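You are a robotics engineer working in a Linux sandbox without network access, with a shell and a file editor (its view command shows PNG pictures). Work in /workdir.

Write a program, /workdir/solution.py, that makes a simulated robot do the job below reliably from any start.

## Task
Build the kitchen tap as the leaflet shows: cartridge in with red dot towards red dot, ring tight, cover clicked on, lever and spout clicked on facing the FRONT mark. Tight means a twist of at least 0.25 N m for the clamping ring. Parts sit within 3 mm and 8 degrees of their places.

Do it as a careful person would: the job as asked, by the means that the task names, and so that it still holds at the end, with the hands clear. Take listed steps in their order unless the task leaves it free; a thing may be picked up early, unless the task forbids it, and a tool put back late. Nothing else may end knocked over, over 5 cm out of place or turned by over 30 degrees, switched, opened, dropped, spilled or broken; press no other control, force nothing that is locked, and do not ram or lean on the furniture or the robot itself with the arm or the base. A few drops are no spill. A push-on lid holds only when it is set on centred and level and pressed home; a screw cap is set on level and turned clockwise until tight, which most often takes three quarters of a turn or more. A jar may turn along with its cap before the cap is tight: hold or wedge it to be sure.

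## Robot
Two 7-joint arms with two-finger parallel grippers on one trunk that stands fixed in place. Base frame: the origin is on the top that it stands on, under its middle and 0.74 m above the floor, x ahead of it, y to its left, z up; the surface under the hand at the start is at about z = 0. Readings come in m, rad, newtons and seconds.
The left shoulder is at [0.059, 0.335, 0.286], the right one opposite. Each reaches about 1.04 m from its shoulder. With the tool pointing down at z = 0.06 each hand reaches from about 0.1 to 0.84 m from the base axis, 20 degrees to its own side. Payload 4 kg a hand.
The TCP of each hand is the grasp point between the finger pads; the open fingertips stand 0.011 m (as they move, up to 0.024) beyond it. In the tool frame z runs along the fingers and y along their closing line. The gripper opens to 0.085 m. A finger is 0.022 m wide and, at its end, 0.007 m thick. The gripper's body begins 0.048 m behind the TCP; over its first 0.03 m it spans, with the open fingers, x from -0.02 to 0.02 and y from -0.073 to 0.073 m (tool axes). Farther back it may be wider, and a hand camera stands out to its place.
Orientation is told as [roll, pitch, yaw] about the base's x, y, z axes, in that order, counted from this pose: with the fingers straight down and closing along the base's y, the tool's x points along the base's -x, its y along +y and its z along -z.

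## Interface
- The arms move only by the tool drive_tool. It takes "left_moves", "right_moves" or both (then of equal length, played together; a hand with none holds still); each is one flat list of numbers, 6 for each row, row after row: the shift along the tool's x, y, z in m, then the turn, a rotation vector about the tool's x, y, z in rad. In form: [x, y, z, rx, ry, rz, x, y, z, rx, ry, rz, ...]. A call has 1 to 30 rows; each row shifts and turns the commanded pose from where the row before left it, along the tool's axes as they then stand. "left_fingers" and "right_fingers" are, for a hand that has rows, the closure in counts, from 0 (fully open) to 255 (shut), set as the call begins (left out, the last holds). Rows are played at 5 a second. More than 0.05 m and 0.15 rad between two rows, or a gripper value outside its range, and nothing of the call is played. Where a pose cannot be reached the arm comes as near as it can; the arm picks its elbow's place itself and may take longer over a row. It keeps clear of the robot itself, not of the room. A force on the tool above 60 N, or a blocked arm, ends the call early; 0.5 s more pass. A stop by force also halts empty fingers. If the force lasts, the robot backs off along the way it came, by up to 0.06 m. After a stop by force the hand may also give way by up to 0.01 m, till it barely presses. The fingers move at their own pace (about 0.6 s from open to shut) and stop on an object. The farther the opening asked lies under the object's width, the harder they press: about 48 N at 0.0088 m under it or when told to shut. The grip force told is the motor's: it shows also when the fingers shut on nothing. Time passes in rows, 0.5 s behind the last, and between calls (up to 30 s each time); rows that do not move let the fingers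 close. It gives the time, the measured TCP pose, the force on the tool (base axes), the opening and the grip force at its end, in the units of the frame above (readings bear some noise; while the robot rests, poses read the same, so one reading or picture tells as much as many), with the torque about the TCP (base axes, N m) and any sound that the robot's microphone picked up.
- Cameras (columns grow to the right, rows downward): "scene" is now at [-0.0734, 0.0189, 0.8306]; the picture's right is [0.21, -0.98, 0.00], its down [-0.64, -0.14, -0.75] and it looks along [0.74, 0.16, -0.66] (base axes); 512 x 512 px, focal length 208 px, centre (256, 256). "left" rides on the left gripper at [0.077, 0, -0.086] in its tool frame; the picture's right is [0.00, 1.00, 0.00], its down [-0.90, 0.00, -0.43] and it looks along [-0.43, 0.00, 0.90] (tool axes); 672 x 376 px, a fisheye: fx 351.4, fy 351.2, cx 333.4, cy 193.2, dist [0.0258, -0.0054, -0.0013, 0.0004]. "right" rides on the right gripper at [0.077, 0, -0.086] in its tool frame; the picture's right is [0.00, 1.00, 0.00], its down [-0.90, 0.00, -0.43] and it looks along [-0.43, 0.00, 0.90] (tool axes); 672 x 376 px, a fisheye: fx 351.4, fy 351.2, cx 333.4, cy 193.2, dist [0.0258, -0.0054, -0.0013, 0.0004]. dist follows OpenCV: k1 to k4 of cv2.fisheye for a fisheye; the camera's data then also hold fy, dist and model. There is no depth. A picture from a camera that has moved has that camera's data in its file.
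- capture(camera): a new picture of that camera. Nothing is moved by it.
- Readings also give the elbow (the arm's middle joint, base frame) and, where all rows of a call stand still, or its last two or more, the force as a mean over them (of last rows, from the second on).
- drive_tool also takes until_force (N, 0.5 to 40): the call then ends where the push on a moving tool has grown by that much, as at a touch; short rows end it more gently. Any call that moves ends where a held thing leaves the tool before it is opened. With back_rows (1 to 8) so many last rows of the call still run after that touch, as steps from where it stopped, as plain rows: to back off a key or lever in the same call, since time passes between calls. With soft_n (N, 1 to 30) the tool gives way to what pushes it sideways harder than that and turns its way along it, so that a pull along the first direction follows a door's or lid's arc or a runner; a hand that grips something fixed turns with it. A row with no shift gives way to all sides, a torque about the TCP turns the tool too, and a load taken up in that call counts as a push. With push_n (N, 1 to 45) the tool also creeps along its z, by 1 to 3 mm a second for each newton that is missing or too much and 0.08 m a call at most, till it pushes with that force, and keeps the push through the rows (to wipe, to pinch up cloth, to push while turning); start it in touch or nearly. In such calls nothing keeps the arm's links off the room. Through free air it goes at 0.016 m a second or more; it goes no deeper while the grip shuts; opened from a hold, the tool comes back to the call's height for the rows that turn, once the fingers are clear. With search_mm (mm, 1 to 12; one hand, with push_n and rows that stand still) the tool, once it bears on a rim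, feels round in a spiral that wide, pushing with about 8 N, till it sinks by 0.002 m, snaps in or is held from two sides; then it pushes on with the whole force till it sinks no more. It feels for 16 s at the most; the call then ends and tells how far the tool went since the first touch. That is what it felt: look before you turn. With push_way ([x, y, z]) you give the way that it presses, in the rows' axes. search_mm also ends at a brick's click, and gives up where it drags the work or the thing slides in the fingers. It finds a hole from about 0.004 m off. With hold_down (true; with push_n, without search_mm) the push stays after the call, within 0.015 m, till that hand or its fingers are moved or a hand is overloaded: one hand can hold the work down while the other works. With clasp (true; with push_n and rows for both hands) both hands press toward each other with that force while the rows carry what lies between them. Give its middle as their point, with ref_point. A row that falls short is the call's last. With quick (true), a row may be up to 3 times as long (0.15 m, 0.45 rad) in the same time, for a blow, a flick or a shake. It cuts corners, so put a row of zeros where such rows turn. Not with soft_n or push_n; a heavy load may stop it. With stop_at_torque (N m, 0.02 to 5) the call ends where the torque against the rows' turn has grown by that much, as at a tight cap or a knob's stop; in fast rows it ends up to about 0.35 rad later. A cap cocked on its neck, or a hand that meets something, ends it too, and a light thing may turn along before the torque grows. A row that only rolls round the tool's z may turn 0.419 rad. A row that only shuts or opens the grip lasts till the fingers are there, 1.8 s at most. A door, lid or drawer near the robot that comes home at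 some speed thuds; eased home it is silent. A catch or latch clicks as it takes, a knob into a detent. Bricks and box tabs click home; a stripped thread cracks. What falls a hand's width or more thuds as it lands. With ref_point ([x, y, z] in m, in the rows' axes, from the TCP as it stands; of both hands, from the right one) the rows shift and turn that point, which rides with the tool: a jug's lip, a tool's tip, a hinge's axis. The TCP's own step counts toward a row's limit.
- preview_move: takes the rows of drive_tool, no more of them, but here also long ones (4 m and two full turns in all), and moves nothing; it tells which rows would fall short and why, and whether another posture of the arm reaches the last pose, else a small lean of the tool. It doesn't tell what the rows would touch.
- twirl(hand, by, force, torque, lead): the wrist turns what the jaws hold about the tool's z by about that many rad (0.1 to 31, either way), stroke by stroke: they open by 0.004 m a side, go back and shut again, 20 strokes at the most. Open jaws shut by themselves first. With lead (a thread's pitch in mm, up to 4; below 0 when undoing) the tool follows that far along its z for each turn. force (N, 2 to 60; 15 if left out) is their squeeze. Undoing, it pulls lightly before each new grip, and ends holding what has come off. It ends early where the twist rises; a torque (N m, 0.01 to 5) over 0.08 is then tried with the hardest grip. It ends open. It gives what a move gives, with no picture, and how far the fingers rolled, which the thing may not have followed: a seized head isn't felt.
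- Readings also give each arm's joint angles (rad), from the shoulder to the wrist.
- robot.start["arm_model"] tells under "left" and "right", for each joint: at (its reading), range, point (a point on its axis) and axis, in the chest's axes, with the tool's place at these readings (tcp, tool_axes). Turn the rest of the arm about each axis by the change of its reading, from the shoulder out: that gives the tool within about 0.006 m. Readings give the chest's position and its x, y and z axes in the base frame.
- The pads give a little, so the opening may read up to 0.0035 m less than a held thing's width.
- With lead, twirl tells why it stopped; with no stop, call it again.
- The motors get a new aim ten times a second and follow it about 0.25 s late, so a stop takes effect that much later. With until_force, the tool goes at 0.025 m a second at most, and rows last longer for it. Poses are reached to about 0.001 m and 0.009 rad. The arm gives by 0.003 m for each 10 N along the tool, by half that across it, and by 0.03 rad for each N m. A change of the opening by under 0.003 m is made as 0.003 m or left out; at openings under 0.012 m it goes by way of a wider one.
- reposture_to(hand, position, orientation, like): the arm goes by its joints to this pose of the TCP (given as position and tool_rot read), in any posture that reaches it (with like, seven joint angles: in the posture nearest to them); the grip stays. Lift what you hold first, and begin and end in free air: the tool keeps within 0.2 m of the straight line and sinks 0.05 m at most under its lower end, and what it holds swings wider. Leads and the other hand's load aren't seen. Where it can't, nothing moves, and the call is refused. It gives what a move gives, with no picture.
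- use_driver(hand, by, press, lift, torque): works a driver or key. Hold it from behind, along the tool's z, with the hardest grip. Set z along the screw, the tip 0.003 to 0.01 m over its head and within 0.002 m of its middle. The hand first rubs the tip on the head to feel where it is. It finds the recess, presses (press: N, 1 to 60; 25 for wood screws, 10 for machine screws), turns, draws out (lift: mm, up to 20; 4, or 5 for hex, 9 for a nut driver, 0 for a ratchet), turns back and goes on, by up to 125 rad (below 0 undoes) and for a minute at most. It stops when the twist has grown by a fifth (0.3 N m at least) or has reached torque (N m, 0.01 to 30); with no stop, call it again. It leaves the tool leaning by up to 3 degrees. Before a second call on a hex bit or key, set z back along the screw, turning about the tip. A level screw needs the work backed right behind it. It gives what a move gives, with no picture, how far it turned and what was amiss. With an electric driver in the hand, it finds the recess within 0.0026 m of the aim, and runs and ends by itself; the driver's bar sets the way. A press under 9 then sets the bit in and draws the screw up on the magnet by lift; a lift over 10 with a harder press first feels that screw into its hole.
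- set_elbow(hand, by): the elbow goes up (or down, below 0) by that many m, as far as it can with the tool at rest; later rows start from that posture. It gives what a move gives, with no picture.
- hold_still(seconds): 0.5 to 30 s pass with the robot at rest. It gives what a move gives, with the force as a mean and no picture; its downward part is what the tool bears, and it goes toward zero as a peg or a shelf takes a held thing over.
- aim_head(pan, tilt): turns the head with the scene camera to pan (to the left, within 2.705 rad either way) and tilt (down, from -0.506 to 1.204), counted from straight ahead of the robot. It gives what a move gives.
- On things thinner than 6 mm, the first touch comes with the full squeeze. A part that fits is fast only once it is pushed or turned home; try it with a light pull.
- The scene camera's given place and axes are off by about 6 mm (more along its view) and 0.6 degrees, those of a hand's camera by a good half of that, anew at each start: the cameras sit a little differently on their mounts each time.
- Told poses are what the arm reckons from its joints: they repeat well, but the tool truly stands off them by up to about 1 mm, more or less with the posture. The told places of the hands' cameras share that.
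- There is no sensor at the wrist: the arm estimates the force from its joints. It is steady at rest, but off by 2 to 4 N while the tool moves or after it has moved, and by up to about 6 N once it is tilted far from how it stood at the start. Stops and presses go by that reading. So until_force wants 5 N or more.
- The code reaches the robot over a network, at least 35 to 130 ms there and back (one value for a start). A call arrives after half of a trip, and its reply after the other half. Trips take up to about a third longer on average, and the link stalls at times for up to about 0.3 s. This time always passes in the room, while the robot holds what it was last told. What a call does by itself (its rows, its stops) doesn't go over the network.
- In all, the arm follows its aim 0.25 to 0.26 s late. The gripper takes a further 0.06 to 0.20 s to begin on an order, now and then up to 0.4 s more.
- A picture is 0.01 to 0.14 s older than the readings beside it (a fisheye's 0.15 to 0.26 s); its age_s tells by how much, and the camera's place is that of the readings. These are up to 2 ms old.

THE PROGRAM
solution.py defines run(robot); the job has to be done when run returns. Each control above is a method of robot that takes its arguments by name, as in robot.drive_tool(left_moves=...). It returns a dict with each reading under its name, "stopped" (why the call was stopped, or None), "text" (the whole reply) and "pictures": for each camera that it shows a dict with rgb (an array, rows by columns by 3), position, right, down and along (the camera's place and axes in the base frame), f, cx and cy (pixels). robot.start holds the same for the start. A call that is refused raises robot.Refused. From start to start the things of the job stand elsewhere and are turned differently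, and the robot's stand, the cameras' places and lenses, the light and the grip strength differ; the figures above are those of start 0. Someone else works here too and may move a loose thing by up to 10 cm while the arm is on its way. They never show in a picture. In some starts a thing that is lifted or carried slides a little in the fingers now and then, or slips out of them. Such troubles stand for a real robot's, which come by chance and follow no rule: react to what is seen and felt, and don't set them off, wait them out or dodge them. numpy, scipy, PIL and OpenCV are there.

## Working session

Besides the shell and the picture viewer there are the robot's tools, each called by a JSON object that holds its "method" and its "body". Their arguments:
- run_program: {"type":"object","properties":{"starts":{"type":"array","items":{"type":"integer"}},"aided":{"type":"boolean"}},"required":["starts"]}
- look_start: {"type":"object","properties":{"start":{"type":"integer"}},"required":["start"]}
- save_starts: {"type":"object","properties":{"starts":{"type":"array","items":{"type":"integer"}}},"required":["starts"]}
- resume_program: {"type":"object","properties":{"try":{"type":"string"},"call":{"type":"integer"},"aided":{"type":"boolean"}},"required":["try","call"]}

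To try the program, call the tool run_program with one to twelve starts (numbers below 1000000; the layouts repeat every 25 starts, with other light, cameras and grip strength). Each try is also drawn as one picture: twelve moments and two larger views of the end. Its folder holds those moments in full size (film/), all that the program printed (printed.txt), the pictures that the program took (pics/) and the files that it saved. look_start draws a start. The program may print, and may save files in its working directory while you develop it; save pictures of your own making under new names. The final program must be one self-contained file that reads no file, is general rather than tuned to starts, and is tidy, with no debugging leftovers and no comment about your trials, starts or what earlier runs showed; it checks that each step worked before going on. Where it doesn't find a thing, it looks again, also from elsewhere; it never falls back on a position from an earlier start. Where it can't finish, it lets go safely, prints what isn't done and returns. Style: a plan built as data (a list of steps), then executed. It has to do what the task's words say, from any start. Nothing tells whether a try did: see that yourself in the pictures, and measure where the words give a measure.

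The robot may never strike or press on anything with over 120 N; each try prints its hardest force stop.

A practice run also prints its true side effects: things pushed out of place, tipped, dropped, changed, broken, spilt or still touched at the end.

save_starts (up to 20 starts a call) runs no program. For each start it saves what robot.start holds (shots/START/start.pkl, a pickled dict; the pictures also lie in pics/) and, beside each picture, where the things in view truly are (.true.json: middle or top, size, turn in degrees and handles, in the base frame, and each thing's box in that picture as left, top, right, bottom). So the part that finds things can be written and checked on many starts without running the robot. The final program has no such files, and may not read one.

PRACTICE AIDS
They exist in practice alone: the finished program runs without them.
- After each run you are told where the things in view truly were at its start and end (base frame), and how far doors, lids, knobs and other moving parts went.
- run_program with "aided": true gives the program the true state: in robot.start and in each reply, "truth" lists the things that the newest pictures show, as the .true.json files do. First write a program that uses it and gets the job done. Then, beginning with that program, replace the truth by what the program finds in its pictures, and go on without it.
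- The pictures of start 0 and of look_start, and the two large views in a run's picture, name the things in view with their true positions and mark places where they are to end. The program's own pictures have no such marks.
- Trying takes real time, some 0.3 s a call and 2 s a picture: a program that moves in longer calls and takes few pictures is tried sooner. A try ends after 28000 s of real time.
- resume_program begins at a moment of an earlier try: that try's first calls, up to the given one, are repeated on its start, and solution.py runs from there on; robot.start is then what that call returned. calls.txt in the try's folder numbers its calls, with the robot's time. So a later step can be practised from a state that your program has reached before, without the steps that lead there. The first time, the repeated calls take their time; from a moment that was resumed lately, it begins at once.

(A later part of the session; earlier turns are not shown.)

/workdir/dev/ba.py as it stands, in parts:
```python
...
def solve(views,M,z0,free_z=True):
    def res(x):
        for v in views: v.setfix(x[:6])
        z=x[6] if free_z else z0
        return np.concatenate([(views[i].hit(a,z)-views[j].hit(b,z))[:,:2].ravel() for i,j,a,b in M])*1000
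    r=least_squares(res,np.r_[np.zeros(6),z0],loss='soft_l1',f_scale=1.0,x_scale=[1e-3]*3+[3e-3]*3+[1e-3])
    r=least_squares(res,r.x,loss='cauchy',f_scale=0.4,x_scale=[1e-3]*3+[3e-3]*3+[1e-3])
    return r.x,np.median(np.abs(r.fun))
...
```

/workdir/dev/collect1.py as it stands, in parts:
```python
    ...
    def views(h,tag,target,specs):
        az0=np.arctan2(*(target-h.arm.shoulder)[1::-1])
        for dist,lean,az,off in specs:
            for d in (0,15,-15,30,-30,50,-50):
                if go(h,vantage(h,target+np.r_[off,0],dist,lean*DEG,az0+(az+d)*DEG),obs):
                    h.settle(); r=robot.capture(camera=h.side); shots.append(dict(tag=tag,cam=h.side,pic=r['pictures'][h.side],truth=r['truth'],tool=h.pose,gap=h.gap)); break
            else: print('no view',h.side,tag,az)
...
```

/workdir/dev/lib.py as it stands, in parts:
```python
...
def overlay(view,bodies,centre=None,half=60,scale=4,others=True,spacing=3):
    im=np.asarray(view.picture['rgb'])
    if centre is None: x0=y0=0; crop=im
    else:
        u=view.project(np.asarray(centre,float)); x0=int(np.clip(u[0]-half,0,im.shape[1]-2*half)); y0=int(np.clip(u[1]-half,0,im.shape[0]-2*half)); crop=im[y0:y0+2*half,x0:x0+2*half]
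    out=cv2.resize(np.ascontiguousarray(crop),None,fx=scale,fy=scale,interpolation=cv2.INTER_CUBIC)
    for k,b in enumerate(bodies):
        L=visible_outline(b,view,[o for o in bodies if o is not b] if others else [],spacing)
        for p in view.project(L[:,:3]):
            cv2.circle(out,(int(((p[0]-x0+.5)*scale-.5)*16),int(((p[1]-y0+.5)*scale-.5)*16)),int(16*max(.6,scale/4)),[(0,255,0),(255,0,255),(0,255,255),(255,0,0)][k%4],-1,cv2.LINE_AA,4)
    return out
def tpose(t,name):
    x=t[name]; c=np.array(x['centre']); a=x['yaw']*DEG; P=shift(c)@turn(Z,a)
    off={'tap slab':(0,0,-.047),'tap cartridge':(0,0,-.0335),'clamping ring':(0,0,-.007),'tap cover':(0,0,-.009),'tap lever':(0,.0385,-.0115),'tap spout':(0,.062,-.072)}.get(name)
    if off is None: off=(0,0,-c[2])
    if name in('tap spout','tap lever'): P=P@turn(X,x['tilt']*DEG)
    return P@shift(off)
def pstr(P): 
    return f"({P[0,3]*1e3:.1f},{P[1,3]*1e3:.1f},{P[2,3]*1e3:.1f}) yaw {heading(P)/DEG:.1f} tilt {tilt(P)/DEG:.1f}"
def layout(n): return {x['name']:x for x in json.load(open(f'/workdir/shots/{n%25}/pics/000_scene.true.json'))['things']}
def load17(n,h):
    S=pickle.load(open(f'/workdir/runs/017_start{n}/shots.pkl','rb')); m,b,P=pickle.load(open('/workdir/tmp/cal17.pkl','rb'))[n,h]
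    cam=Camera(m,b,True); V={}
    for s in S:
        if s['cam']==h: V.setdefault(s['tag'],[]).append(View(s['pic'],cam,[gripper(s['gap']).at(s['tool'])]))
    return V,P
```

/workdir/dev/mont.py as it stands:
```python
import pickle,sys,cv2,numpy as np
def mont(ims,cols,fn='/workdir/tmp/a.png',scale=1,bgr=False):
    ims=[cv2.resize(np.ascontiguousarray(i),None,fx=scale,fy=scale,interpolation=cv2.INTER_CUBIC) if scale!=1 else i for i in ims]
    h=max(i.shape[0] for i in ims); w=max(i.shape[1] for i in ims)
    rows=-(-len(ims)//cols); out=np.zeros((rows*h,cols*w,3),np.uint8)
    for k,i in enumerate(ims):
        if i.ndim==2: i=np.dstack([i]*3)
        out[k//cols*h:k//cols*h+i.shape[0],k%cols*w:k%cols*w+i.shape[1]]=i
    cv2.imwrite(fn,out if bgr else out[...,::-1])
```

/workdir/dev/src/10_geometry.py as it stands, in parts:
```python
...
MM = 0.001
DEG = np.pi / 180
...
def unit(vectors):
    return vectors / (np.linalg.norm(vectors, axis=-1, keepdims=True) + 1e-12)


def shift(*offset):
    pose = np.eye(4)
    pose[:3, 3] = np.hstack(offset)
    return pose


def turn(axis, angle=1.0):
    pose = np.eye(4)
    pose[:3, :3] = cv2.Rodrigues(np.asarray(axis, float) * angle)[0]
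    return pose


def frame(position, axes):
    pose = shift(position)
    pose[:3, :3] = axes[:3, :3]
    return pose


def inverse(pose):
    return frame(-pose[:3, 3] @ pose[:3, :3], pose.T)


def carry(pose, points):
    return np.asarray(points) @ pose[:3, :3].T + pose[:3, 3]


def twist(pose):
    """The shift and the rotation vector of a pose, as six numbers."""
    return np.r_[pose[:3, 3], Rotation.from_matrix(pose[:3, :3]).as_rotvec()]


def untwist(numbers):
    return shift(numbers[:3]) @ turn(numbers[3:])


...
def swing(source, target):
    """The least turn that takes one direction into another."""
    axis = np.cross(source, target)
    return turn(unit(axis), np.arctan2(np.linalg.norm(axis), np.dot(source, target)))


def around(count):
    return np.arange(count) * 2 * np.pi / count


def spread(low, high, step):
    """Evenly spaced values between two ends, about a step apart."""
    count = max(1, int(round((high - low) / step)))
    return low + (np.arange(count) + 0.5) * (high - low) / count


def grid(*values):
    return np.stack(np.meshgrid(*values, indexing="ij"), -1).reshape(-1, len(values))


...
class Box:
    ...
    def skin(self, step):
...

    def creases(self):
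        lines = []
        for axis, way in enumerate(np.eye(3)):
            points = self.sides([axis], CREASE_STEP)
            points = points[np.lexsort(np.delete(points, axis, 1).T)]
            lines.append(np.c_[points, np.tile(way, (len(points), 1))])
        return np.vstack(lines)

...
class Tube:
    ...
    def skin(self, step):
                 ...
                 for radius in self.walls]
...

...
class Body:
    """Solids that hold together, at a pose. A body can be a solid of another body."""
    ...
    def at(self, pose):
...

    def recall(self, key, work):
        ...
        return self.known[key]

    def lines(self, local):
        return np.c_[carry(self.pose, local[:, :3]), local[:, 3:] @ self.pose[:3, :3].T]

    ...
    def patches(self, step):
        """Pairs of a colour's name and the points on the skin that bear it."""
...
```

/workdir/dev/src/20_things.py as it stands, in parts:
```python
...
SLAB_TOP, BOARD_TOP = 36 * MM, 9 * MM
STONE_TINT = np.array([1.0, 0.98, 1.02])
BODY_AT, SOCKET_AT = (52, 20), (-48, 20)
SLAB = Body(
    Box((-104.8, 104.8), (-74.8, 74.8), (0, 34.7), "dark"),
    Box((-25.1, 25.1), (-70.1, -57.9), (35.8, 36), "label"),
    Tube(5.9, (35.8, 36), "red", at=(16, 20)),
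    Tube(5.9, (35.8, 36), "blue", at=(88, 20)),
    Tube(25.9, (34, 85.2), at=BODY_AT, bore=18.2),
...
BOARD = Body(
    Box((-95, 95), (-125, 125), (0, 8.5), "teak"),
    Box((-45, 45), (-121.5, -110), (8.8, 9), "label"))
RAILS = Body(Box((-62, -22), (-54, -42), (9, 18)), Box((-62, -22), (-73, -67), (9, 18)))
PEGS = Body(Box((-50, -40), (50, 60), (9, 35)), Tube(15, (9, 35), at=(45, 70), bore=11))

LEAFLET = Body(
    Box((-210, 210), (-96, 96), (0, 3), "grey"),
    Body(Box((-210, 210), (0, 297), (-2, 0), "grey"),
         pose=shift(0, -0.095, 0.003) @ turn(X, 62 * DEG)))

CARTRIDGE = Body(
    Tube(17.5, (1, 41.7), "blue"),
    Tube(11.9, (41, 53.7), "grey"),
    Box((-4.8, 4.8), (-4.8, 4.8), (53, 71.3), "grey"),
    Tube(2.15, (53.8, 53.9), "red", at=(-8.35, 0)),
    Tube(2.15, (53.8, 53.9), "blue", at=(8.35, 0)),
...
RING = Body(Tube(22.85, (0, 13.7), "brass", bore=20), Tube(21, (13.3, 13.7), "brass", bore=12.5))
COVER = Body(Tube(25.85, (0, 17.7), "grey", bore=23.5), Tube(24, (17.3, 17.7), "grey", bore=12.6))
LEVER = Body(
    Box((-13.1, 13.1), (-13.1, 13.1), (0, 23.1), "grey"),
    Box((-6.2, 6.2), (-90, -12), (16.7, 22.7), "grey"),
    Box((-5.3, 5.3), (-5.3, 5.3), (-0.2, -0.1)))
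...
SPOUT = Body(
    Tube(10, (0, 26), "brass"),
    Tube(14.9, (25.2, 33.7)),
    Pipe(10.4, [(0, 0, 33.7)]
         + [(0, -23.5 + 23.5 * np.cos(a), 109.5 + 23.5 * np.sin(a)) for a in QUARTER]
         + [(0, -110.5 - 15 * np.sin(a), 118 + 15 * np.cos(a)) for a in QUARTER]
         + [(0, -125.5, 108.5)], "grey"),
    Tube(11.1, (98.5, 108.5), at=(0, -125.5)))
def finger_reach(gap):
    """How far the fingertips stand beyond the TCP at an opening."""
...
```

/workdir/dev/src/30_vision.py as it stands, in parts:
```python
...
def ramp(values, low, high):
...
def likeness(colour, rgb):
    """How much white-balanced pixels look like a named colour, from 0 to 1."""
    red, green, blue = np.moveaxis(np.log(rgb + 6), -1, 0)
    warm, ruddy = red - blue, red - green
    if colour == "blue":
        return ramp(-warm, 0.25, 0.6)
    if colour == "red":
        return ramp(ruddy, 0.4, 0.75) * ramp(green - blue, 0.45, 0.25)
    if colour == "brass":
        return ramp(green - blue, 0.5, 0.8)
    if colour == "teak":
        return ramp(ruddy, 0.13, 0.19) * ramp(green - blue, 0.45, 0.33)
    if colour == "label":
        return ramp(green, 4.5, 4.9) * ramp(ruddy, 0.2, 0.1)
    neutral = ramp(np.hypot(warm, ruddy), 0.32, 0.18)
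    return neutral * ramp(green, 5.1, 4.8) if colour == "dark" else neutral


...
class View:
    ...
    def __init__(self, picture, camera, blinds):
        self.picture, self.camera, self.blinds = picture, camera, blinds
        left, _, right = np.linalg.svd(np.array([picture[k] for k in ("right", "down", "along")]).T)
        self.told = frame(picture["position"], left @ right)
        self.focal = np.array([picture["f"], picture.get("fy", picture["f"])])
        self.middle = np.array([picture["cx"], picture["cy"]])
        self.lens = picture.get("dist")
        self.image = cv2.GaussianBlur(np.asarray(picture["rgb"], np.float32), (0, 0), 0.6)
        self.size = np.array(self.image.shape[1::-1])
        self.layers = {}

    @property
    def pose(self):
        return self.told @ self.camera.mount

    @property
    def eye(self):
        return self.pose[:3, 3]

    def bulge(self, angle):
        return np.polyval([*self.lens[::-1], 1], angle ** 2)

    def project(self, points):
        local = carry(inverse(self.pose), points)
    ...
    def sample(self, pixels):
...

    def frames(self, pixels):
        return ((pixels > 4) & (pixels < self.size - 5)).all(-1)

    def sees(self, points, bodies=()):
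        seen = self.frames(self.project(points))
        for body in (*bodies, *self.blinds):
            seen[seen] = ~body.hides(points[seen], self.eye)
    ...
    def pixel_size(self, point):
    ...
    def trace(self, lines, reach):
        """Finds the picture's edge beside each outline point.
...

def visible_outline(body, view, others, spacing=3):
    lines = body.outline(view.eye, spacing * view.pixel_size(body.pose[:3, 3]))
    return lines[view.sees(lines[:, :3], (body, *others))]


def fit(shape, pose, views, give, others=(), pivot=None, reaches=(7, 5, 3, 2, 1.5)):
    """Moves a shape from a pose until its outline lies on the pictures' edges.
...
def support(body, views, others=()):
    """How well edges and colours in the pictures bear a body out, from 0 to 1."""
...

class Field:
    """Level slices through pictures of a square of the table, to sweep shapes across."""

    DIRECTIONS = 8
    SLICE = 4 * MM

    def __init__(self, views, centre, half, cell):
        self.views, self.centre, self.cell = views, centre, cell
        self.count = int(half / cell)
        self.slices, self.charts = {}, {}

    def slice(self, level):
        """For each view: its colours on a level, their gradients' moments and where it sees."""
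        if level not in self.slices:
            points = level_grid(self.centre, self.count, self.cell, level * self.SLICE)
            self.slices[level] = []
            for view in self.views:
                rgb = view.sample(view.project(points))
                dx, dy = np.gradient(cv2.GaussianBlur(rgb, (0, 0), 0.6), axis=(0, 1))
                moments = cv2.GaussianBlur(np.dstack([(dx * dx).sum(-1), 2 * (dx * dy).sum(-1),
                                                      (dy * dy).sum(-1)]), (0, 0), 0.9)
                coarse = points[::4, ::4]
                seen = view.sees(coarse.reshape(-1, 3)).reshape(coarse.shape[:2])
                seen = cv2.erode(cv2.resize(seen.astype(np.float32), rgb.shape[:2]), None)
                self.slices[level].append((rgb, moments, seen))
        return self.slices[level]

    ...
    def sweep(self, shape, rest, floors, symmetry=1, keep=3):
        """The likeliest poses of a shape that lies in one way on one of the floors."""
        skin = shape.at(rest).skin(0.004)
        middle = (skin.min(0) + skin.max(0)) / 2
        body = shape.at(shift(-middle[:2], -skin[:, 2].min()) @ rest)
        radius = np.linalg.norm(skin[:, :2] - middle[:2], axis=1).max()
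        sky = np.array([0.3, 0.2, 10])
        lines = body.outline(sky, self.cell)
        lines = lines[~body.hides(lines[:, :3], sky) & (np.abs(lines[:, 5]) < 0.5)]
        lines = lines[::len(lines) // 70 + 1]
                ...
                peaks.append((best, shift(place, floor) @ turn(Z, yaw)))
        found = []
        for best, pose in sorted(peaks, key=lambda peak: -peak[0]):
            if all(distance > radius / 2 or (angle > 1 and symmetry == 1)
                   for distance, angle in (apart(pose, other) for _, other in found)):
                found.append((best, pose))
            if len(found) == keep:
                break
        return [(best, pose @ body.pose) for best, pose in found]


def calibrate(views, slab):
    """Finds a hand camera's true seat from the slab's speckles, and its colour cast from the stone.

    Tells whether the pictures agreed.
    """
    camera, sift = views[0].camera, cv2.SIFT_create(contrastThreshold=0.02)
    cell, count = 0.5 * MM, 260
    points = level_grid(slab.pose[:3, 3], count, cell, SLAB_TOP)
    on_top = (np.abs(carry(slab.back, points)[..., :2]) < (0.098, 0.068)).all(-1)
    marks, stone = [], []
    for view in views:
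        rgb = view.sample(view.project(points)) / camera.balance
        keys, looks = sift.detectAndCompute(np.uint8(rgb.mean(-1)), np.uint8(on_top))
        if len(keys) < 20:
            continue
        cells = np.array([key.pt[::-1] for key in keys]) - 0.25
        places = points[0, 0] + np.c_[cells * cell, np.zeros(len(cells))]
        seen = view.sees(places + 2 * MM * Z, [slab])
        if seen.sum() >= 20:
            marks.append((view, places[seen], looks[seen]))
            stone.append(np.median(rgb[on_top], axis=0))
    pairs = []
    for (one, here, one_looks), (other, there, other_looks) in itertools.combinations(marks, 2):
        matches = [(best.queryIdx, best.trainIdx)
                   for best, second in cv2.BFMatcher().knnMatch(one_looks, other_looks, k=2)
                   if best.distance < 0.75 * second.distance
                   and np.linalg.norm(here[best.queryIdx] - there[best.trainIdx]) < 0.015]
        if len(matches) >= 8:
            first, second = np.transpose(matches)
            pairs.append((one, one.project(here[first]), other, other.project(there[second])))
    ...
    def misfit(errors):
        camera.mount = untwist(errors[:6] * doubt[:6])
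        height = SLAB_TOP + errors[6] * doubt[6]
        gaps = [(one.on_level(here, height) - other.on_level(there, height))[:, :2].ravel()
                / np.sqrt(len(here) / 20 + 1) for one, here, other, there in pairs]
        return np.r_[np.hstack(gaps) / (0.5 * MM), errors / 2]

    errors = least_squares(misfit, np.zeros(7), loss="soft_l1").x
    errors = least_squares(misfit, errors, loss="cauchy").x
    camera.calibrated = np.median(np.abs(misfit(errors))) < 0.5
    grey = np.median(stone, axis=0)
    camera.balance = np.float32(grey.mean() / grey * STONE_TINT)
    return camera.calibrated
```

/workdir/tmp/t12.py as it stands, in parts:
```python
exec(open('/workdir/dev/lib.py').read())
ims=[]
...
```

```bash
cd /workdir; cat > tmp/t3.py <<'E'
import sys; sys.path.insert(0,'dev')
from lib import *
UPS={'tap cartridge':(CARTRIDGE,[(Z,8),(X,1)]),'clamping ring':(RING,[(Z,99),(-Z,99),(X,2)]),'tap cover':(COVER,[(Z,99),(-Z,99),(X,2)]),
 'tap lever':(LEVER,[(Z,1),(unit(Z+.22*Y),1),(-Z,1),(X,1),(-X,1),(-Y,1)]),'tap spout':(SPOUT,[(Z,1),(X,1),(-X,1)])}
def rest(up): return swing(up,Z) if up[2]>-.99 else turn(X,np.pi)
give=np.r_[[4*MM]*3,8*DEG,8*DEG,10*DEG]
ims=[]
for n in map(int,sys.argv[1:]):
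    T=layout(n)
    for h,b,parts,fix in(('right','valve parts board',('tap cartridge','clamping ring','tap cover'),RAILS),('left','spout parts board',('tap lever','tap spout'),PEGS)):
        V,P=load17(n,h); views=V[b]; t0=time.time()
        B=fit(BOARD,tpose(T,b),views,np.array([.005,.005,.001,.1*DEG,.1*DEG,2*DEG]))
        others=[SLAB.at(P)]
        F=Field(views,B[:3,3],.25,.0025); got=[]
        for name in parts:
            shape,ups=UPS[name]; out=[]; t0=time.time()
            for k,(up,sym) in enumerate(ups):
                for sc,p in F.sweep(shape,rest(up),[.0,.009,.018],sym,3): out.append((sc,k,p))
            t1=time.time(); res=[]
            for sc,k,p in sorted(out,key=lambda c:-c[0])[:8]:
                c=shape.at(p).skin(.01).mean(0)
                p=fit(shape,p,views,give,others,pivot=shift(c)); res.append((*support(shape.at(p),views,others),sc,k,p))
            res.sort(key=lambda r:-r[0]*(.3+.7*r[1]))
            print(n,name,'true',pstr(tpose(T,name)),f't {t1-t0:.1f} {time.time()-t1:.1f}')
            for e,s,sc,k,p in res[:4]: print(f'    up{k} sweep {sc:.2f} edge {e:.2f} shade {s:.2f}',pstr(p))
            got.append(shape.at(res[0][-1]))
        ims.append(overlay(views[1],got,B[:3,3],150,2))
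mont(ims,2)
E
python tmp/t3.py 25 31
```

```text
25 tap cartridge true (568.0,-271.0,18.5) yaw 80.0 tilt 0.0 t 1.0 0.4
    up0 sweep 0.33 edge 0.55 shade 0.41 (568.2,-271.3,17.7) yaw 38.0 tilt 0.2
    up0 sweep 0.33 edge 0.55 shade 0.41 (568.2,-271.3,17.5) yaw 39.4 tilt 0.2
    up1 sweep 0.25 edge 0.20 shade 0.47 (572.1,-54.1,23.1) yaw 7.2 tilt 86.0
    up1 sweep 0.24 edge 0.21 shade 0.33 (328.4,-265.9,26.3) yaw -98.3 tilt 91.8
25 clamping ring true (586.0,-174.0,9.0) yaw -144.0 tilt 0.0 t 0.1 0.3
    up0 sweep 0.44 edge 0.83 shade 0.41 (586.1,-174.4,7.7) yaw 1.8 tilt 0.6
    up1 sweep 0.43 edge 0.49 shade 0.35 (584.9,-175.3,33.8) yaw -113.7 tilt 173.2
    up2 sweep 0.28 edge 0.59 shade 0.00 (756.5,-45.1,29.9) yaw 90.5 tilt 104.0
    up2 sweep 0.28 edge 0.50 shade 0.00 (750.0,-47.6,39.6) yaw 91.0 tilt 104.4
25 tap cover true (477.0,-212.0,9.0) yaw 80.0 tilt 0.0 t 0.1 0.4
    up0 sweep 0.55 edge 0.79 shade 0.82 (476.5,-212.4,7.8) yaw 1.8 tilt 0.7
    up1 sweep 0.48 edge 0.38 shade 0.82 (476.7,-212.6,25.9) yaw 148.3 tilt 177.0
    up1 sweep 0.54 edge 0.35 shade 0.85 (477.8,-213.5,33.0) yaw 90.7 tilt 168.1
    up0 sweep 0.34 edge 0.24 shade 0.97 (297.8,-193.8,19.1) yaw 1.8 tilt 9.4
25 tap lever true (478.4,197.1,11.3) yaw 26.0 tilt 17.0 t 2.3 0.2
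    up3 sweep 0.39 edge 0.48 shade 0.99 (349.3,120.6,14.0) yaw -52.9 tilt 89.1
    up1 sweep 0.39 edge 0.32 shade 1.00 (325.5,144.5,21.8) yaw -45.5 tilt 13.5
    up4 sweep 0.38 edge 0.33 shade 0.95 (306.9,96.5,34.4) yaw 131.2 tilt 99.1
    up3 sweep 0.38 edge 0.32 shade 0.98 (360.3,140.1,31.9) yaw -50.0 tilt 92.0
25 tap spout true (439.3,335.0,11.3) yaw 90.0 tilt 3.0 t 1.9 0.5
    up0 sweep 0.39 edge 0.55 shade 0.23 (439.8,333.3,7.5) yaw 90.0 tilt 2.8
    up0 sweep 0.35 edge 0.34 shade 0.21 (569.2,332.3,3.0) yaw -90.3 tilt 1.1
    up2 sweep 0.28 edge 0.26 shade 0.22 (617.4,228.6,33.3) yaw -85.0 tilt 92.8
    up1 sweep 0.26 edge 0.22 shade 0.26 (473.6,201.0,23.6) yaw 112.3 tilt 94.1
31 tap cartridge true (224.0,-129.0,1.5) yaw -4.0 tilt 0.0 t 0.9 0.4
    up1 sweep 0.38 edge 0.44 shade 0.80 (235.6,-160.1,24.6) yaw -69.8 tilt 77.0
    up1 sweep 0.30 edge 0.19 shade 0.52 (229.9,-147.0,32.1) yaw -75.3 tilt 91.1
    up1 sweep 0.28 edge 0.22 shade 0.27 (222.4,-125.9,26.5) yaw 114.2 tilt 87.1
    up0 sweep 0.26 edge 0.21 shade 0.22 (211.6,-81.3,12.0) yaw 22.3 tilt 6.5
31 clamping ring true (290.0,-131.0,9.0) yaw -164.0 tilt 0.0 t 0.1 0.3
    up0 sweep 0.46 edge 0.84 shade 0.44 (290.0,-131.0,8.1) yaw 1.8 tilt 0.9
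    up1 sweep 0.49 edge 0.52 shade 0.35 (289.6,-129.7,34.5) yaw 47.4 tilt 173.9
    up1 sweep 0.31 edge 0.25 shade 0.29 (297.6,-133.4,11.9) yaw 155.4 tilt 169.0
    up0 sweep 0.33 edge 0.38 shade 0.00 (211.8,-88.7,11.5) yaw 1.8 tilt 8.5
31 tap cover true (213.0,-90.0,9.0) yaw 47.0 tilt 0.0 t 0.1 0.3
    up0 sweep 0.49 edge 0.71 shade 0.81 (212.4,-90.4,7.9) yaw 1.8 tilt 1.4
    up1 sweep 0.50 edge 0.39 shade 0.83 (212.7,-90.8,25.9) yaw 91.5 tilt 177.9
    up2 sweep 0.43 edge 0.25 shade 0.99 (42.4,-289.0,20.6) yaw 107.0 tilt 86.9
    up2 sweep 0.41 edge 0.25 shade 0.78 (215.0,95.2,27.0) yaw 120.1 tilt 97.1
31 tap lever true (550.4,254.9,18.9) yaw 52.0 tilt 2.0 t 2.4 0.3
    up0 sweep 0.50 edge 0.50 shade 0.75 (551.3,256.0,17.5) yaw 52.2 tilt 1.3
    up1 sweep 0.48 edge 0.51 shade 0.75 (551.3,256.0,17.6) yaw 52.2 tilt 1.5
    up2 sweep 0.45 edge 0.40 shade 0.87 (552.1,257.2,43.7) yaw 112.9 tilt 160.0
    up4 sweep 0.44 edge 0.31 shade 0.99 (473.0,363.0,16.7) yaw -40.2 tilt 107.1
31 tap spout true (594.2,335.4,11.3) yaw 52.0 tilt 3.0 t 1.7 0.5
    up2 sweep 0.36 edge 0.28 shade 0.50 (402.8,462.5,20.4) yaw -45.9 tilt 83.5
    up0 sweep 0.40 edge 0.38 shade 0.26 (596.2,336.0,4.3) yaw 50.8 tilt 2.3
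    up1 sweep 0.36 edge 0.20 shade 0.34 (423.2,256.0,15.9) yaw -127.1 tilt 92.6
    up0 sweep 0.36 edge 0.15 shade 0.48 (490.1,352.7,9.2) yaw -38.4 tilt 3.0
```

```bash
cd /workdir; cat > dev/src/25_parts.py <<'E'


# ---------------------------------------------------------------------------- the parts

@dataclass(eq=False)
class Grip:
    """A way to hold a part: the tool's pose in the part's frame and the part's width there."""
    tool: np.ndarray
    width: float
    cost: float


def grip(point, pointing, closing, width, depth=0, cost=0):
    """The fingers point and close along two directions and end depth beyond a point (in mm)."""
    tcp = np.multiply(point, MM) + pointing * (depth * MM - finger_reach(width * MM))
    return Grip(frame(tcp, np.c_[np.cross(closing, pointing), closing, pointing]), width * MM, cost)


def level_ways(count):
    return [turn(Z, angle)[:3, 0] for angle in around(count)]


def from_above(height, closings, width, cost=0):
    return [grip((0, 0, height + higher), -Z, closing, width, cost=cost + higher)
            for closing in closings for higher in (0, 2)]


def aslant(point, ahead, closings, width, depths, slants=(30, 45, 60), cost=0):
    """Grips that lean away from a direction, to either side, about the closing line."""
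    return [grip(point, turn(closing, side * slant * DEG)[:3, :3] @ ahead, closing, width, depth,
                 cost + (max(depths) - depth) / 3)
            for closing in closings for slant in slants for side in (-1, 1) for depth in depths]


@dataclass(eq=False)
class Part:
    name: str
    shape: Body
    seat: np.ndarray      # its pose on the slab when it is fitted
    entry: float          # how far above the seat it begins to enter
    grips: list           # ways to hold it for fitting
    handles: list         # more ways to hold it, for turning it over
    ups: list             # its own directions that may point up when it lies loose
    halfway: list = ()    # those that it is set down with between two quarter turns
    holder: np.ndarray = None     # its pose on its board, if that has a holder for it
    spins: int = 1        # in how many turns about its axis it looks nearly the same
    is_round: bool = False
    clicks: bool = True


def disc(name, shape, width, height, entry, clicks):
    """A round, flat part that goes over the cartridge."""
    closings = level_ways(24)
    return Part(name, shape, shift(np.multiply((*BODY_AT, 86), MM)), entry * MM,
                from_above(3.5, closings[::2], width),
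                aslant((0, 0, height + 3), -Z, closings, width, (10, 8))
                + aslant((0, 0, -3), Z, closings, width, (10, 8)),
                ups=[Z, -Z, X], halfway=closings, is_round=True, clicks=clicks)


cartridge = Part(
    "cartridge", CARTRIDGE, shift(np.multiply((*BODY_AT, 54), MM)), 38.5 * MM,
    from_above(58, (Y, -Y), 9.6) + from_above(58, (X, -X), 9.6, cost=4),
    aslant((0, 0, 26), -Z, level_ways(24), 35, (9, 5), slants=(30, 45, 60, 75)),
    ups=[Z, X], spins=8, clicks=False)

ring = disc("clamping ring", RING, 45.7, 13.7, entry=9, clicks=False)
cover = disc("cover", COVER, 51.7, 17.7, entry=13.5, clicks=True)

lever = Part(
    "lever", LEVER, shift(np.multiply((*BODY_AT, 109), MM)), 17 * MM,
    from_above(6, (X, -X), 26),
    aslant((0, 0, 11.5), -Z, (X, -X), 26, (6, 3), slants=range(30, 166, 15))
    + aslant((0, 0, 11.5), Y, (Z, -Z), 23, (6, 3), slants=range(30, 121, 15)),
    ups=[Z, unit(Z + 0.22 * Y), -Z, X, -X, -Y], halfway=[-Y],
    holder=shift(-0.045, 0.055, 0.018))

spout = Part(
    "spout", SPOUT, shift(np.multiply((*SOCKET_AT, 41), MM)), 24.5 * MM,
    from_above(76, [X], 20.8) + from_above(76, [-X], 20.8, cost=4)
    + aslant((0, 0, 75), -Z, (Y, -Y), 20.8, (4, 2), slants=(40, 50, 60), cost=12),
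    [], ups=[Z, X, -X], holder=shift(0.045, 0.07, 0.009) @ turn(X, 3 * DEG))

PARTS = [cartridge, ring, cover, lever, spout]
E
python - <<'E'
import sys; sys.path.insert(0,'dev')
t=__import__('time').time()
from lib import *
print(time.time()-t,[ (len(p.grips),len(p.handles)) for p in PARTS])
print(spout.grips[0].tool)
for n in range(25):
    T=layout(n); B=tpose(T,'spout parts board')
    print(n,pstr(inverse(B)@tpose(T,'tap lever')),'|',pstr(inverse(B)@tpose(T,'tap spout')),'|',pstr(inverse(tpose(T,'valve parts board'))@tpose(T,'tap cartridge')))
E
```

```text
0.8349385261535645 [(8, 384), (24, 576), (24, 576), (4, 136), (28, 0)]
[[ 0.   1.  -0.   0. ]
 [ 1.   0.  -0.   0. ]
 [ 0.   0.  -1.   0.1]
 [ 0.   0.   0.   1. ]]
0 (-92.9,31.6,11.3) yaw -64.0 tilt 17.0 | (45.0,70.7,11.3) yaw 0.0 tilt 3.0 | (-42.1,-55.1,18.5) yaw 0.0 tilt 0.0
1 (-44.7,54.9,18.9) yaw 0.0 tilt 2.0 | (45.0,70.9,11.3) yaw 0.0 tilt 3.0 | (-41.5,-55.4,18.5) yaw 0.0 tilt 0.0
2 (-44.7,54.9,18.9) yaw -0.0 tilt 2.0 | (45.2,71.0,11.3) yaw -0.0 tilt 3.0 | (-41.5,-55.4,18.5) yaw 0.0 tilt 0.0
3 (-20.3,27.8,12.5) yaw -108.0 tilt 13.0 | (44.9,70.6,11.3) yaw 0.0 tilt 3.0 | (-42.4,-55.2,18.5) yaw 0.0 tilt 0.0
4 (-44.5,55.1,18.9) yaw -0.0 tilt 2.0 | (45.3,69.9,11.3) yaw 0.0 tilt 3.0 | (-24.1,-46.3,18.5) yaw -91.0 tilt 0.0
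5 (-45.7,55.2,18.9) yaw -0.0 tilt 2.0 | (44.7,70.2,11.3) yaw -0.0 tilt 3.0 | (-41.7,-55.3,18.5) yaw 0.0 tilt 0.0
6 (-45.7,55.2,18.9) yaw -0.0 tilt 2.0 | (44.7,70.2,11.3) yaw -0.0 tilt 3.0 | (-19.4,12.0,1.5) yaw -51.0 tilt 0.0
7 (-71.7,39.9,11.1) yaw 19.0 tilt 11.0 | (45.3,71.3,11.3) yaw 0.0 tilt 3.0 | (-41.5,-55.2,18.5) yaw 0.0 tilt 0.0
8 (-61.5,11.7,11.1) yaw 178.0 tilt 11.0 | (45.3,69.9,11.3) yaw 0.0 tilt 3.0 | (-42.0,-54.8,18.5) yaw 0.0 tilt 0.0
9 (-45.4,54.8,18.9) yaw 0.0 tilt 2.0 | (45.0,71.0,11.3) yaw 0.0 tilt 3.0 | (-42.3,-54.6,18.5) yaw 0.0 tilt 0.0
10 (-88.8,33.7,11.1) yaw 137.0 tilt 11.0 | (44.5,70.6,11.3) yaw 0.0 tilt 3.0 | (-40.9,-55.6,18.5) yaw 0.0 tilt 0.0
11 (-44.5,55.6,18.9) yaw -0.0 tilt 2.0 | (45.3,70.2,11.3) yaw 0.0 tilt 3.0 | (-41.7,-55.3,18.5) yaw 0.0 tilt 0.0
12 (-44.5,55.1,18.9) yaw -0.0 tilt 2.0 | (45.3,69.9,11.3) yaw 0.0 tilt 3.0 | (-41.9,-55.0,18.5) yaw 0.0 tilt 0.0
13 (-44.8,55.8,18.9) yaw -0.0 tilt 2.0 | (45.2,70.7,11.3) yaw 0.0 tilt 3.0 | (-42.4,-55.2,18.5) yaw 0.0 tilt 0.0
14 (-44.7,54.8,18.9) yaw 0.0 tilt 2.0 | (45.1,69.8,11.3) yaw -0.0 tilt 3.0 | (-41.8,-55.2,18.5) yaw 0.0 tilt 0.0
15 (-44.7,55.6,18.9) yaw -1.0 tilt 2.0 | (46.2,69.5,11.3) yaw -1.0 tilt 3.0 | (-42.3,-54.6,18.5) yaw 0.0 tilt 0.0
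16 (-45.6,55.0,18.9) yaw -0.0 tilt 2.0 | (44.8,69.6,11.3) yaw 0.0 tilt 3.0 | (-42.9,-54.5,18.5) yaw 0.0 tilt 0.0
17 (-18.4,33.4,11.1) yaw -50.0 tilt 11.0 | (45.1,71.7,11.3) yaw 0.0 tilt 3.0 | (-42.9,-55.3,18.5) yaw 0.0 tilt 0.0
18 (-76.7,21.2,11.1) yaw 86.0 tilt 11.0 | (45.3,69.9,11.3) yaw 0.0 tilt 3.0 | (-41.9,-55.2,18.5) yaw 0.0 tilt 0.0
19 (-45.5,55.4,18.9) yaw 0.0 tilt 2.0 | (44.3,70.4,11.3) yaw -0.0 tilt 3.0 | (-42.1,-54.8,18.5) yaw 0.0 tilt 0.0
20 (-45.2,54.8,18.9) yaw 0.0 tilt 2.0 | (44.8,70.8,11.3) yaw 0.0 tilt 3.0 | (-42.0,-55.7,18.5) yaw 0.0 tilt 0.0
21 (-45.1,55.6,18.9) yaw -0.0 tilt 2.0 | (45.0,70.3,11.3) yaw -0.0 tilt 3.0 | (-54.9,-64.2,18.5) yaw 53.0 tilt 0.0
22 (-45.4,55.3,18.9) yaw 0.0 tilt 2.0 | (44.7,70.5,11.3) yaw -0.0 tilt 3.0 | (-42.2,-54.2,18.5) yaw 0.0 tilt 0.0
23 (-45.1,55.0,18.9) yaw -0.0 tilt 2.0 | (45.1,70.1,11.3) yaw -0.0 tilt 3.0 | (-52.0,-129.2,-7.5) yaw 3.0 tilt 0.0
24 (-44.5,55.1,18.9) yaw -0.0 tilt 2.0 | (45.3,69.9,11.3) yaw 0.0 tilt 3.0 | (-42.2,-54.2,18.5) yaw 0.0 tilt 0.0
```

```bash
cd /workdir; python - <<'E'
p='dev/src/30_vision.py'; s=open(p).read()
a=s.index('def visible_outline'); b=s.index('class Field:')
new='''class Sight:
    """Pictures of one place, and the known bodies that stand in them."""

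    def __init__(self, views, known=()):
        self.views, self.known = views, known
        self.explained = {}

    def shows(self, view, points, body=None):
        """Which points a view sees past the known bodies and past the body that they lie on."""
        seen = view.sees(points, [body] if body else [])
        seen[seen] = view.sees(points[seen] + 3 * MM * unit(view.eye - points[seen]), self.known)
        return seen

    def outline(self, view, body, spacing=3):
        lines = body.outline(view.eye, spacing * view.pixel_size(body.middle))
        return lines[self.shows(view, lines[:, :3], body)]

    def explains(self, view, points):
        """Which points fall on the outline of a known body."""
        if view not in self.explained:
            mask = np.zeros(view.size, np.uint8)
            for body in self.known:
                mask[tuple(np.rint(view.project(self.outline(view, body, 2)[:, :3])).astype(int).T)] = 1
            self.explained[view] = cv2.dilate(mask, None) > 0
        return self.explained[view][tuple(np.rint(view.project(points)).astype(int).T)]

    def fit(self, body, give, pivot=None, reaches=(7, 5, 3, 2, 1.5)):
        """Moves a body until its outline lies on the pictures' edges.

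        give says how readily it shifts along and turns about the axes of the pivot's frame.
        """
        pivot = shift(body.middle) if pivot is None else pivot
        give = np.multiply(give, [MM] * 3 + [DEG] * 3)
        nudges = 1e-5 * np.vstack([0 * X, pivot[:3, :3].T])[:, None]
        moved, placed = np.zeros(6), body
        for reach in reaches:
            slopes, offsets, weights = [], [], []
            for view in self.views:
                lines = self.outline(view, placed)
                if len(lines) < 5:
                    continue
                across, offset, clear = view.trace(lines, reach)
                pixels = view.project(lines[:, :3] + nudges)
                pull = ((pixels[1:] - pixels[0]) * across).sum(-1).T / 1e-5
                arm = carry(inverse(pivot), lines[:, :3]) - moved[:3]
                slopes.append(np.c_[pull, np.cross(arm, pull)] * give)
                offsets.append(offset)
                weights.append(clear)
            if not slopes:
                break
            slope, offset, weight = np.vstack(slopes), np.hstack(offsets), np.hstack(weights)
            step = np.zeros(6)
            for scale in (1.0, 0.5, 0.35, 0.3, 0.3):
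                trusted = slope.T * weight / reach / (1 + ((offset - slope @ step) / (scale * reach)) ** 2)
                step = np.linalg.solve(trusted @ slope + np.eye(6), trusted @ offset - moved / give)
            step *= give
            moved = twist(frame(moved[:3] + step[:3], turn(step[3:]) @ turn(moved[3:])))
            placed = body.at(pivot @ untwist(moved) @ inverse(pivot) @ body.pose)
        return placed

    def support(self, body):
        """How well edges and colours in the pictures bear a body out, from 0 to 1."""
        edges, shades = [np.zeros(15)], {}
        for view in self.views:
            lines = self.outline(view, body)
            lines = lines[~self.explains(view, lines[:, :3])]
            if not len(lines):
                continue
            _, offset, clear = view.trace(lines, 2)
            edges.append(clear * np.exp(-(offset / 1.1) ** 2))
            for index, (colour, points) in enumerate(body.patches(6 * view.pixel_size(body.middle))):
                points = points[self.shows(view, points, body)]
                if len(points):
                    shades.setdefault(index, []).append(likeness(colour, view.colours(points)))
        shade = np.mean([np.hstack(values).mean() for values in shades.values()]) if shades else 1
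        return np.hstack(edges).mean() * (0.3 + 0.7 * shade)

    def best_fit(self, bodies, give, pivot=None):
        return max((self.fit(body, give, pivot) for body in bodies), key=self.support)


'''
s=s[:a]+new+s[b:]
s=s.replace('''    def frames(self, pixels):
        return ((pixels > 4) & (pixels < self.size - 5)).all(-1)

    def sees(self, points, bodies=()):
        seen = self.frames(self.project(points))
''','''    def colours(self, points):
        return self.sample(self.project(points))

    def sees(self, points, bodies=()):
        pixels = self.project(points)
        seen = ((pixels > 4) & (pixels < self.size - 5)).all(-1)
''')
s=s.replace('''    def __init__(self, views, centre, half, cell):
        self.views, self.centre, self.cell = views, centre, cell''','''    def __init__(self, sight, centre, half, cell):
        self.sight, self.centre, self.cell = sight, centre, cell''')
s=s.replace('''            for view in self.views:
                rgb = view.sample(view.project(points))
                dx, dy''','''            for view in self.sight.views:
                rgb = view.colours(points)
                dx, dy''')
s=s.replace("seen = view.sees(coarse.reshape(-1, 3)).reshape(coarse.shape[:2])","seen = self.sight.shows(view, coarse.reshape(-1, 3)).reshape(coarse.shape[:2])")
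s=s.replace('''        return [(best, pose @ body.pose) for best, pose in found]''','''        return [shape.at(pose @ body.pose) for _, pose in found]''')
s=s.replace('''"""The likeliest poses of a shape that lies in one way on one of the floors."""''','''"""The likeliest places of a shape that lies in one way on one of the floors."""''')
s=s.replace("return ramp(green - blue, 0.5, 0.8)","return ramp(green - blue, 0.35, 0.6)")
s=s.replace("        self.layers = {}\n","")
# balance as its own function
a=s.index('def calibrate(')
s=s[:a]+'''def balance_colours(views, slab):
    """Takes a camera's colour cast from the slab's grey stone."""
    camera = views[0].camera
    points = carry(slab.pose, grid(spread(-0.09, 0.09, 0.004), spread(-0.05, 0.06, 0.004), [SLAB_TOP]))
    stone = np.vstack([view.colours(points)[view.sees(points, [slab])] for view in views])
    if len(stone):
        grey = np.median(stone, axis=0) / camera.balance
        camera.balance = np.float32(grey.mean() / grey * STONE_TINT)


'''+s[a:]
s=s.replace('''    """Finds a hand camera's true seat from the slab's speckles, and its colour cast from the stone.

    Tells whether the pictures agreed.
    """''','''    """Finds a hand camera's true seat from the slab's speckles; tells whether the pictures agreed."""''')
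s=s.replace("    marks, stone = [], []\n","    marks = []\n")
s=s.replace('''        rgb = view.sample(view.project(points)) / camera.balance
        keys, looks = sift.detectAndCompute(np.uint8(rgb.mean(-1)), np.uint8(on_top))''','''        grey = np.uint8(np.minimum(view.colours(points).mean(-1), 255))
        keys, looks = sift.detectAndCompute(grey, np.uint8(on_top))''')
s=s.replace("            stone.append(np.median(rgb[on_top], axis=0))\n","")
s=s.replace('''    camera.calibrated = np.median(np.abs(misfit(errors))) < 0.5
    grey = np.median(stone, axis=0)
    camera.balance = np.float32(grey.mean() / grey * STONE_TINT)
''','''    camera.calibrated = np.median(np.abs(misfit(errors))) < 0.5
''')
open(p,'w').write(s)

p='dev/src/10_geometry.py'; s=open(p).read()
s=s.replace('''    def lines(self, local):''','''    @property
    def middle(self):
        return carry(self.pose, self.recall("middle", lambda: self.at(np.eye(4)).skin(0.01).mean(0)))

    def lines(self, local):''')
s=s.replace('''    def creases(self):
        lines = []
        for axis, way''','''    def corners(self):
        return grid(*zip(self.low, self.high))

    def creases(self):
        lines = []
        for axis, way''')
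s=s.replace('''def around(count):''','''def resting(up):
    """A turn that makes one of a thing's own directions point up."""
    return turn(X, np.pi) if up[2] < -0.999 else swing(up, Z)


def around(count):''')
open(p,'w').write(s)

p='dev/src/20_things.py'; s=open(p).read()
s=s.replace('''+ [(0, -125.5, 108.5)], "grey"),''','''+ [(0, -125.5, 108.5)]),''')
s=s.replace('''LEAFLET = Body(
    Box((-210, 210), (-96, 96), (0, 3), "grey"),
    Body(Box((-210, 210), (0, 297), (-2, 0), "grey"),
         pose=shift(0, -0.095, 0.003) @ turn(X, 62 * DEG)))
''','''BOARD_ROOM = Body(Box((-95, 95), (-125, 125), (0, 160)))

PAGE = shift(0, -0.095, 0.003) @ turn(X, 62 * DEG)
LEAFLET = Body(Box((-210, 210), (-96, 96), (0, 3), "grey"),
               Body(Box((-210, 210), (0, 297), (-2, 0), "grey"), pose=PAGE))
LEAFLET_ROOM = Body(Box((-228, 228), (-112, 112), (0, 12)),
                    Body(Box((-228, 228), (-10, 312), (-70, 18)), pose=PAGE))
''').replace('bore=11))\n\nBOARD_ROOM','bore=11))\nBOARD_ROOM')
open(p,'w').write(s)

p='dev/lib.py'; s=open(p).read()
s=s.replace("L=visible_outline(b,view,[o for o in bodies if o is not b] if others else [],spacing)","L=Sight([view],[o for o in bodies if o is not b] if others else []).outline(view,b,spacing)")
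open(p,'w').write(s)
E
cat > tmp/t3.py <<'E'
import sys; sys.path.insert(0,'dev')
from lib import *
give=(4,4,4,8,8,10)
names=dict(zip(PARTS,('tap cartridge','clamping ring','tap cover','tap lever','tap spout')))
ims=[]
for n in map(int,sys.argv[1:]):
    T=layout(n)
    for h,b,parts,fix in(('right','valve parts board',PARTS[:3],RAILS),('left','spout parts board',PARTS[3:],PEGS)):
        V,P=load17(n,h); views=V[b]; t0=time.time()
        known=[SLAB.at(P),LEAFLET.at(shift(.008,.008,0)@tpose(T,'tap leaflet'))]
        B=Sight(views,known).fit(BOARD.at(tpose(T,b)),(5,5,1,.1,.1,2)); sb=Sight(views,known).support(B)
        S=Sight(views,known+[B]); print(n,b,f'{sb:.2f}','rails %.2f pegs %.2f'%(S.support(RAILS.at(B.pose)),S.support(PEGS.at(B.pose))))
        S=Sight(views,known+[B,fix.at(B.pose)])
        F=Field(S,B.pose[:3,3],.25,.0025); got=[]
        for part in parts:
            t0=time.time()
            seeds=[c for up in part.ups for c in F.sweep(part.shape,resting(up),[0,.009,.018,.036],100 if part.is_round and abs(up[2])>.99 else 1)]
            if part.holder is not None: seeds.append(part.shape.at(B.pose@part.holder))
            t1=time.time(); res=[S.fit(c,give) for c in seeds]
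            res=sorted([(S.support(c),c) for c in res],key=lambda r:-r[0])
            best=S.best_fit([res[0][1].at(res[0][1].pose@turn(Z,a)) for a in around(part.spins)],(1,1,1,2,2,15))
            t=T[names[part]]; near=lambda c:np.linalg.norm(c.middle[:2]-t['centre'][:2])<.03
            print('  ',part.name,f'{S.support(best):.2f}',pstr(best.pose),'OK' if near(best) else 'WRONG',' next:',' '.join(f"{s:.2f}{'*' if near(c) else ''}" for s,c in res[:6]),f't {t1-t0:.1f} {time.time()-t1:.1f}')
            got.append(best)
        ims.append(overlay(views[1],got,B.middle,150,1.5))
mont(ims,4)
E
python tmp/t3.py 25 28 31 32 35 48
```

```text
25 valve parts board 0.67 rails 0.19 pegs 0.08
   cartridge 0.49 (568.3,-271.3,17.4) yaw 81.4 tilt 0.0 OK  next: 0.49* 0.49* 0.38* 0.13 0.09 0.08 t 1.8 1.2
   clamping ring 0.79 (586.1,-174.4,7.7) yaw 1.8 tilt 0.7 OK  next: 0.79* 0.47* 0.45* 0.18 0.15* 0.14 t 0.2 0.6
   cover 0.70 (476.4,-212.4,7.8) yaw 1.8 tilt 0.8 OK  next: 0.70* 0.42* 0.31* 0.24 0.22 0.20* t 0.2 0.6
25 spout parts board 0.57 rails 0.20 pegs 0.37
   lever 0.37 (478.5,195.4,8.1) yaw 25.6 tilt 16.8 OK  next: 0.37* 0.35 0.34 0.29* 0.23 0.23 t 3.6 1.1
   spout 0.60 (439.8,333.4,7.6) yaw 90.0 tilt 2.8 OK  next: 0.60* 0.60* 0.09 0.06 0.06 0.06 t 2.1 1.0
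28 valve parts board 0.60 rails 0.17 pegs 0.13
   cartridge 0.47 (314.9,-214.5,18.3) yaw 44.8 tilt 0.5 OK  next: 0.47* 0.47* 0.35* 0.07 0.06 0.06 t 1.7 1.2
   clamping ring 0.73 (373.8,-154.8,9.3) yaw 1.8 tilt 1.0 OK  next: 0.73* 0.44* 0.44* 0.20* 0.16* 0.14 t 0.2 0.6
   cover 0.67 (273.6,-114.1,9.3) yaw 1.8 tilt 0.7 OK  next: 0.68* 0.51 0.44* 0.33* 0.22 0.20 t 0.2 0.6
28 spout parts board 0.54 rails 0.22 pegs 0.34
   lever 0.41 (613.6,204.8,12.6) yaw -51.4 tilt 13.7 OK  next: 0.41* 0.41* 0.30 0.29* 0.29 0.28 t 3.4 1.2
   spout 0.56 (616.3,283.4,8.3) yaw 56.1 tilt 3.0 OK  next: 0.56* 0.56* 0.09 0.06* 0.06 0.06 t 2.0 1.0
31 valve parts board 0.67 rails 0.31 pegs 0.09
   cartridge 0.34 (235.2,-160.0,24.4) yaw -28.3 tilt 75.7 OK  next: 0.31* 0.12* 0.10 0.09* 0.09* 0.08 t 1.7 1.2
   clamping ring 0.81 (290.0,-131.0,8.1) yaw 1.8 tilt 0.8 OK  next: 0.81* 0.47* 0.47* 0.21* 0.11 0.09 t 0.2 0.6
   cover 0.63 (212.4,-90.3,7.9) yaw 1.8 tilt 1.4 OK  next: 0.62* 0.41 0.40* 0.35* 0.27 0.25 t 0.2 0.7
31 spout parts board 0.49 rails 0.22 pegs 0.23
   lever 0.43 (551.4,256.0,17.5) yaw 52.2 tilt 1.3 OK  next: 0.42* 0.42* 0.42* 0.35* 0.24* 0.23 t 3.4 1.3
   spout 0.46 (595.8,336.2,9.2) yaw 51.4 tilt 2.9 OK  next: 0.46* 0.46* 0.19 0.07 0.07 0.06 t 2.1 1.1
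32 valve parts board 0.63 rails 0.17 pegs 0.08
   cartridge 0.49 (268.1,-178.4,18.1) yaw 46.8 tilt 0.2 OK  next: 0.49* 0.49* 0.36* 0.14 0.05 0.04 t 1.8 1.3
   clamping ring 0.79 (325.0,-116.8,8.9) yaw 1.8 tilt 0.2 OK  next: 0.79* 0.46* 0.45* 0.19* 0.15* 0.13 t 0.2 0.6
   cover 0.72 (223.2,-79.4,8.9) yaw 1.8 tilt 0.1 OK  next: 0.72* 0.45* 0.33 0.33* 0.29 0.27* t 0.2 0.6
32 spout parts board 0.57 rails 0.18 pegs 0.36
   lever 0.46 (522.9,210.1,10.4) yaw 65.0 tilt 9.4 OK  next: 0.46* 0.46* 0.41* 0.30 0.24 0.22* t 3.4 1.3
   spout 0.58 (583.6,315.9,8.2) yaw 44.8 tilt 2.9 OK  next: 0.58* 0.57* 0.12 0.08 0.08 0.08 t 2.0 1.0
35 valve parts board 0.56 rails 0.21 pegs 0.11
   cartridge 0.43 (229.3,-206.4,17.6) yaw 37.7 tilt 0.6 OK  next: 0.43* 0.43* 0.31* 0.12 0.10 0.08 t 1.8 1.3
   clamping ring 0.74 (294.3,-164.2,8.8) yaw 1.8 tilt 1.3 OK  next: 0.74* 0.46* 0.38* 0.22* 0.15* 0.13 t 0.2 0.6
   cover 0.68 (200.0,-101.3,8.3) yaw 1.8 tilt 1.3 OK  next: 0.68* 0.44* 0.40 0.33* 0.20 0.20 t 0.3 0.6
35 spout parts board 0.49 rails 0.21 pegs 0.31
   lever 0.49 (480.2,160.3,10.5) yaw -177.6 tilt 12.3 OK  next: 0.49* 0.49* 0.33* 0.26 0.24 0.23* t 3.4 1.2
   spout 0.50 (548.5,281.3,8.0) yaw 45.3 tilt 2.6 OK  next: 0.50* 0.50* 0.09 0.08* 0.06 0.06 t 1.9 0.9
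48 valve parts board 0.62 rails 0.31 pegs 0.11
   cartridge 0.43 (314.0,-274.6,25.3) yaw -29.3 tilt 87.8 OK  next: 0.42* 0.19* 0.11* 0.08 0.08 0.08 t 1.6 1.1
   clamping ring 0.77 (337.4,-173.1,9.7) yaw 1.7 tilt 0.9 OK  next: 0.77* 0.45* 0.40* 0.19* 0.14* 0.13 t 0.2 0.6
   cover 0.71 (232.3,-147.5,9.7) yaw 1.9 tilt 1.2 OK  next: 0.70* 0.47* 0.38* 0.30 0.30* 0.20 t 0.2 0.6
48 spout parts board 0.62 rails 0.22 pegs 0.22
   lever 0.43 (585.7,224.9,17.4) yaw 43.6 tilt 3.8 OK  next: 0.43* 0.43* 0.42* 0.35* 0.27 0.26* t 3.3 1.3
   spout 0.49 (639.9,297.2,8.9) yaw 43.2 tilt 3.1 OK  next: 0.50* 0.49* 0.09 0.08 0.07 0.06 t 1.8 0.9
```

```bash
cd /workdir; cat > tmp/t4.py <<'E'
import sys; sys.path.insert(0,'dev')
from lib import *
give=(4,4,4,8,8,10)
names=dict(zip(PARTS,('tap cartridge','clamping ring','tap cover','tap lever','tap spout')))
ims=[]
for n,h,b,part,fix in((28,'right','valve parts board',cover,RAILS),(31,'right','valve parts board',cover,RAILS),(25,'left','spout parts board',lever,PEGS),(32,'left','spout parts board',lever,PEGS)):
    T=layout(n)
    V,P=load17(n,h); views=V[b]; t0=time.time()
    known=[SLAB.at(P),LEAFLET.at(shift(.008,.008,0)@tpose(T,'tap leaflet'))]
    B=Sight(views,known).fit(BOARD.at(tpose(T,b)),(5,5,1,.1,.1,2))
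    S=Sight(views,known+[B,fix.at(B.pose)])
    F=Field(S,B.pose[:3,3],.25,.0025); got=[]
    seeds=[c for up in part.ups for c in F.sweep(part.shape,resting(up),[0,.009,.018,.036],100 if part.is_round and abs(up[2])>.99 else 1)]
    res=[S.fit(c,give) for c in seeds]
    res=sorted([(S.support(c),c) for c in res],key=lambda r:-r[0])
    t=T[names[part]]; near=lambda c:np.linalg.norm(c.middle[:2]-t['centre'][:2])<.03
    for s,c in [r for r in res if not near(r[1])][:2]:
        print(n,part.name,round(s,2),pstr(c.pose))
        for v in views[:2]: ims.append(overlay(v,[c],c.middle,60,2.5))
mont(ims,4)
E
python tmp/t4.py
```

```text
28 cover 0.51 (234.3,77.6,28.2) yaw -137.5 tilt 91.0
28 cover 0.22 (369.4,-49.4,63.6) yaw -139.7 tilt 89.6
31 cover 0.41 (189.4,82.9,20.0) yaw -135.5 tilt 89.9
31 cover 0.27 (105.8,-344.2,26.6) yaw -33.6 tilt 89.0
25 lever 0.35 (546.4,74.9,18.3) yaw 93.8 tilt 7.6
25 lever 0.34 (443.2,62.1,12.9) yaw 97.1 tilt 2.9
32 lever 0.3 (418.0,278.9,33.9) yaw 130.7 tilt 8.7
32 lever 0.24 (474.4,333.8,11.8) yaw -43.1 tilt 13.2
```

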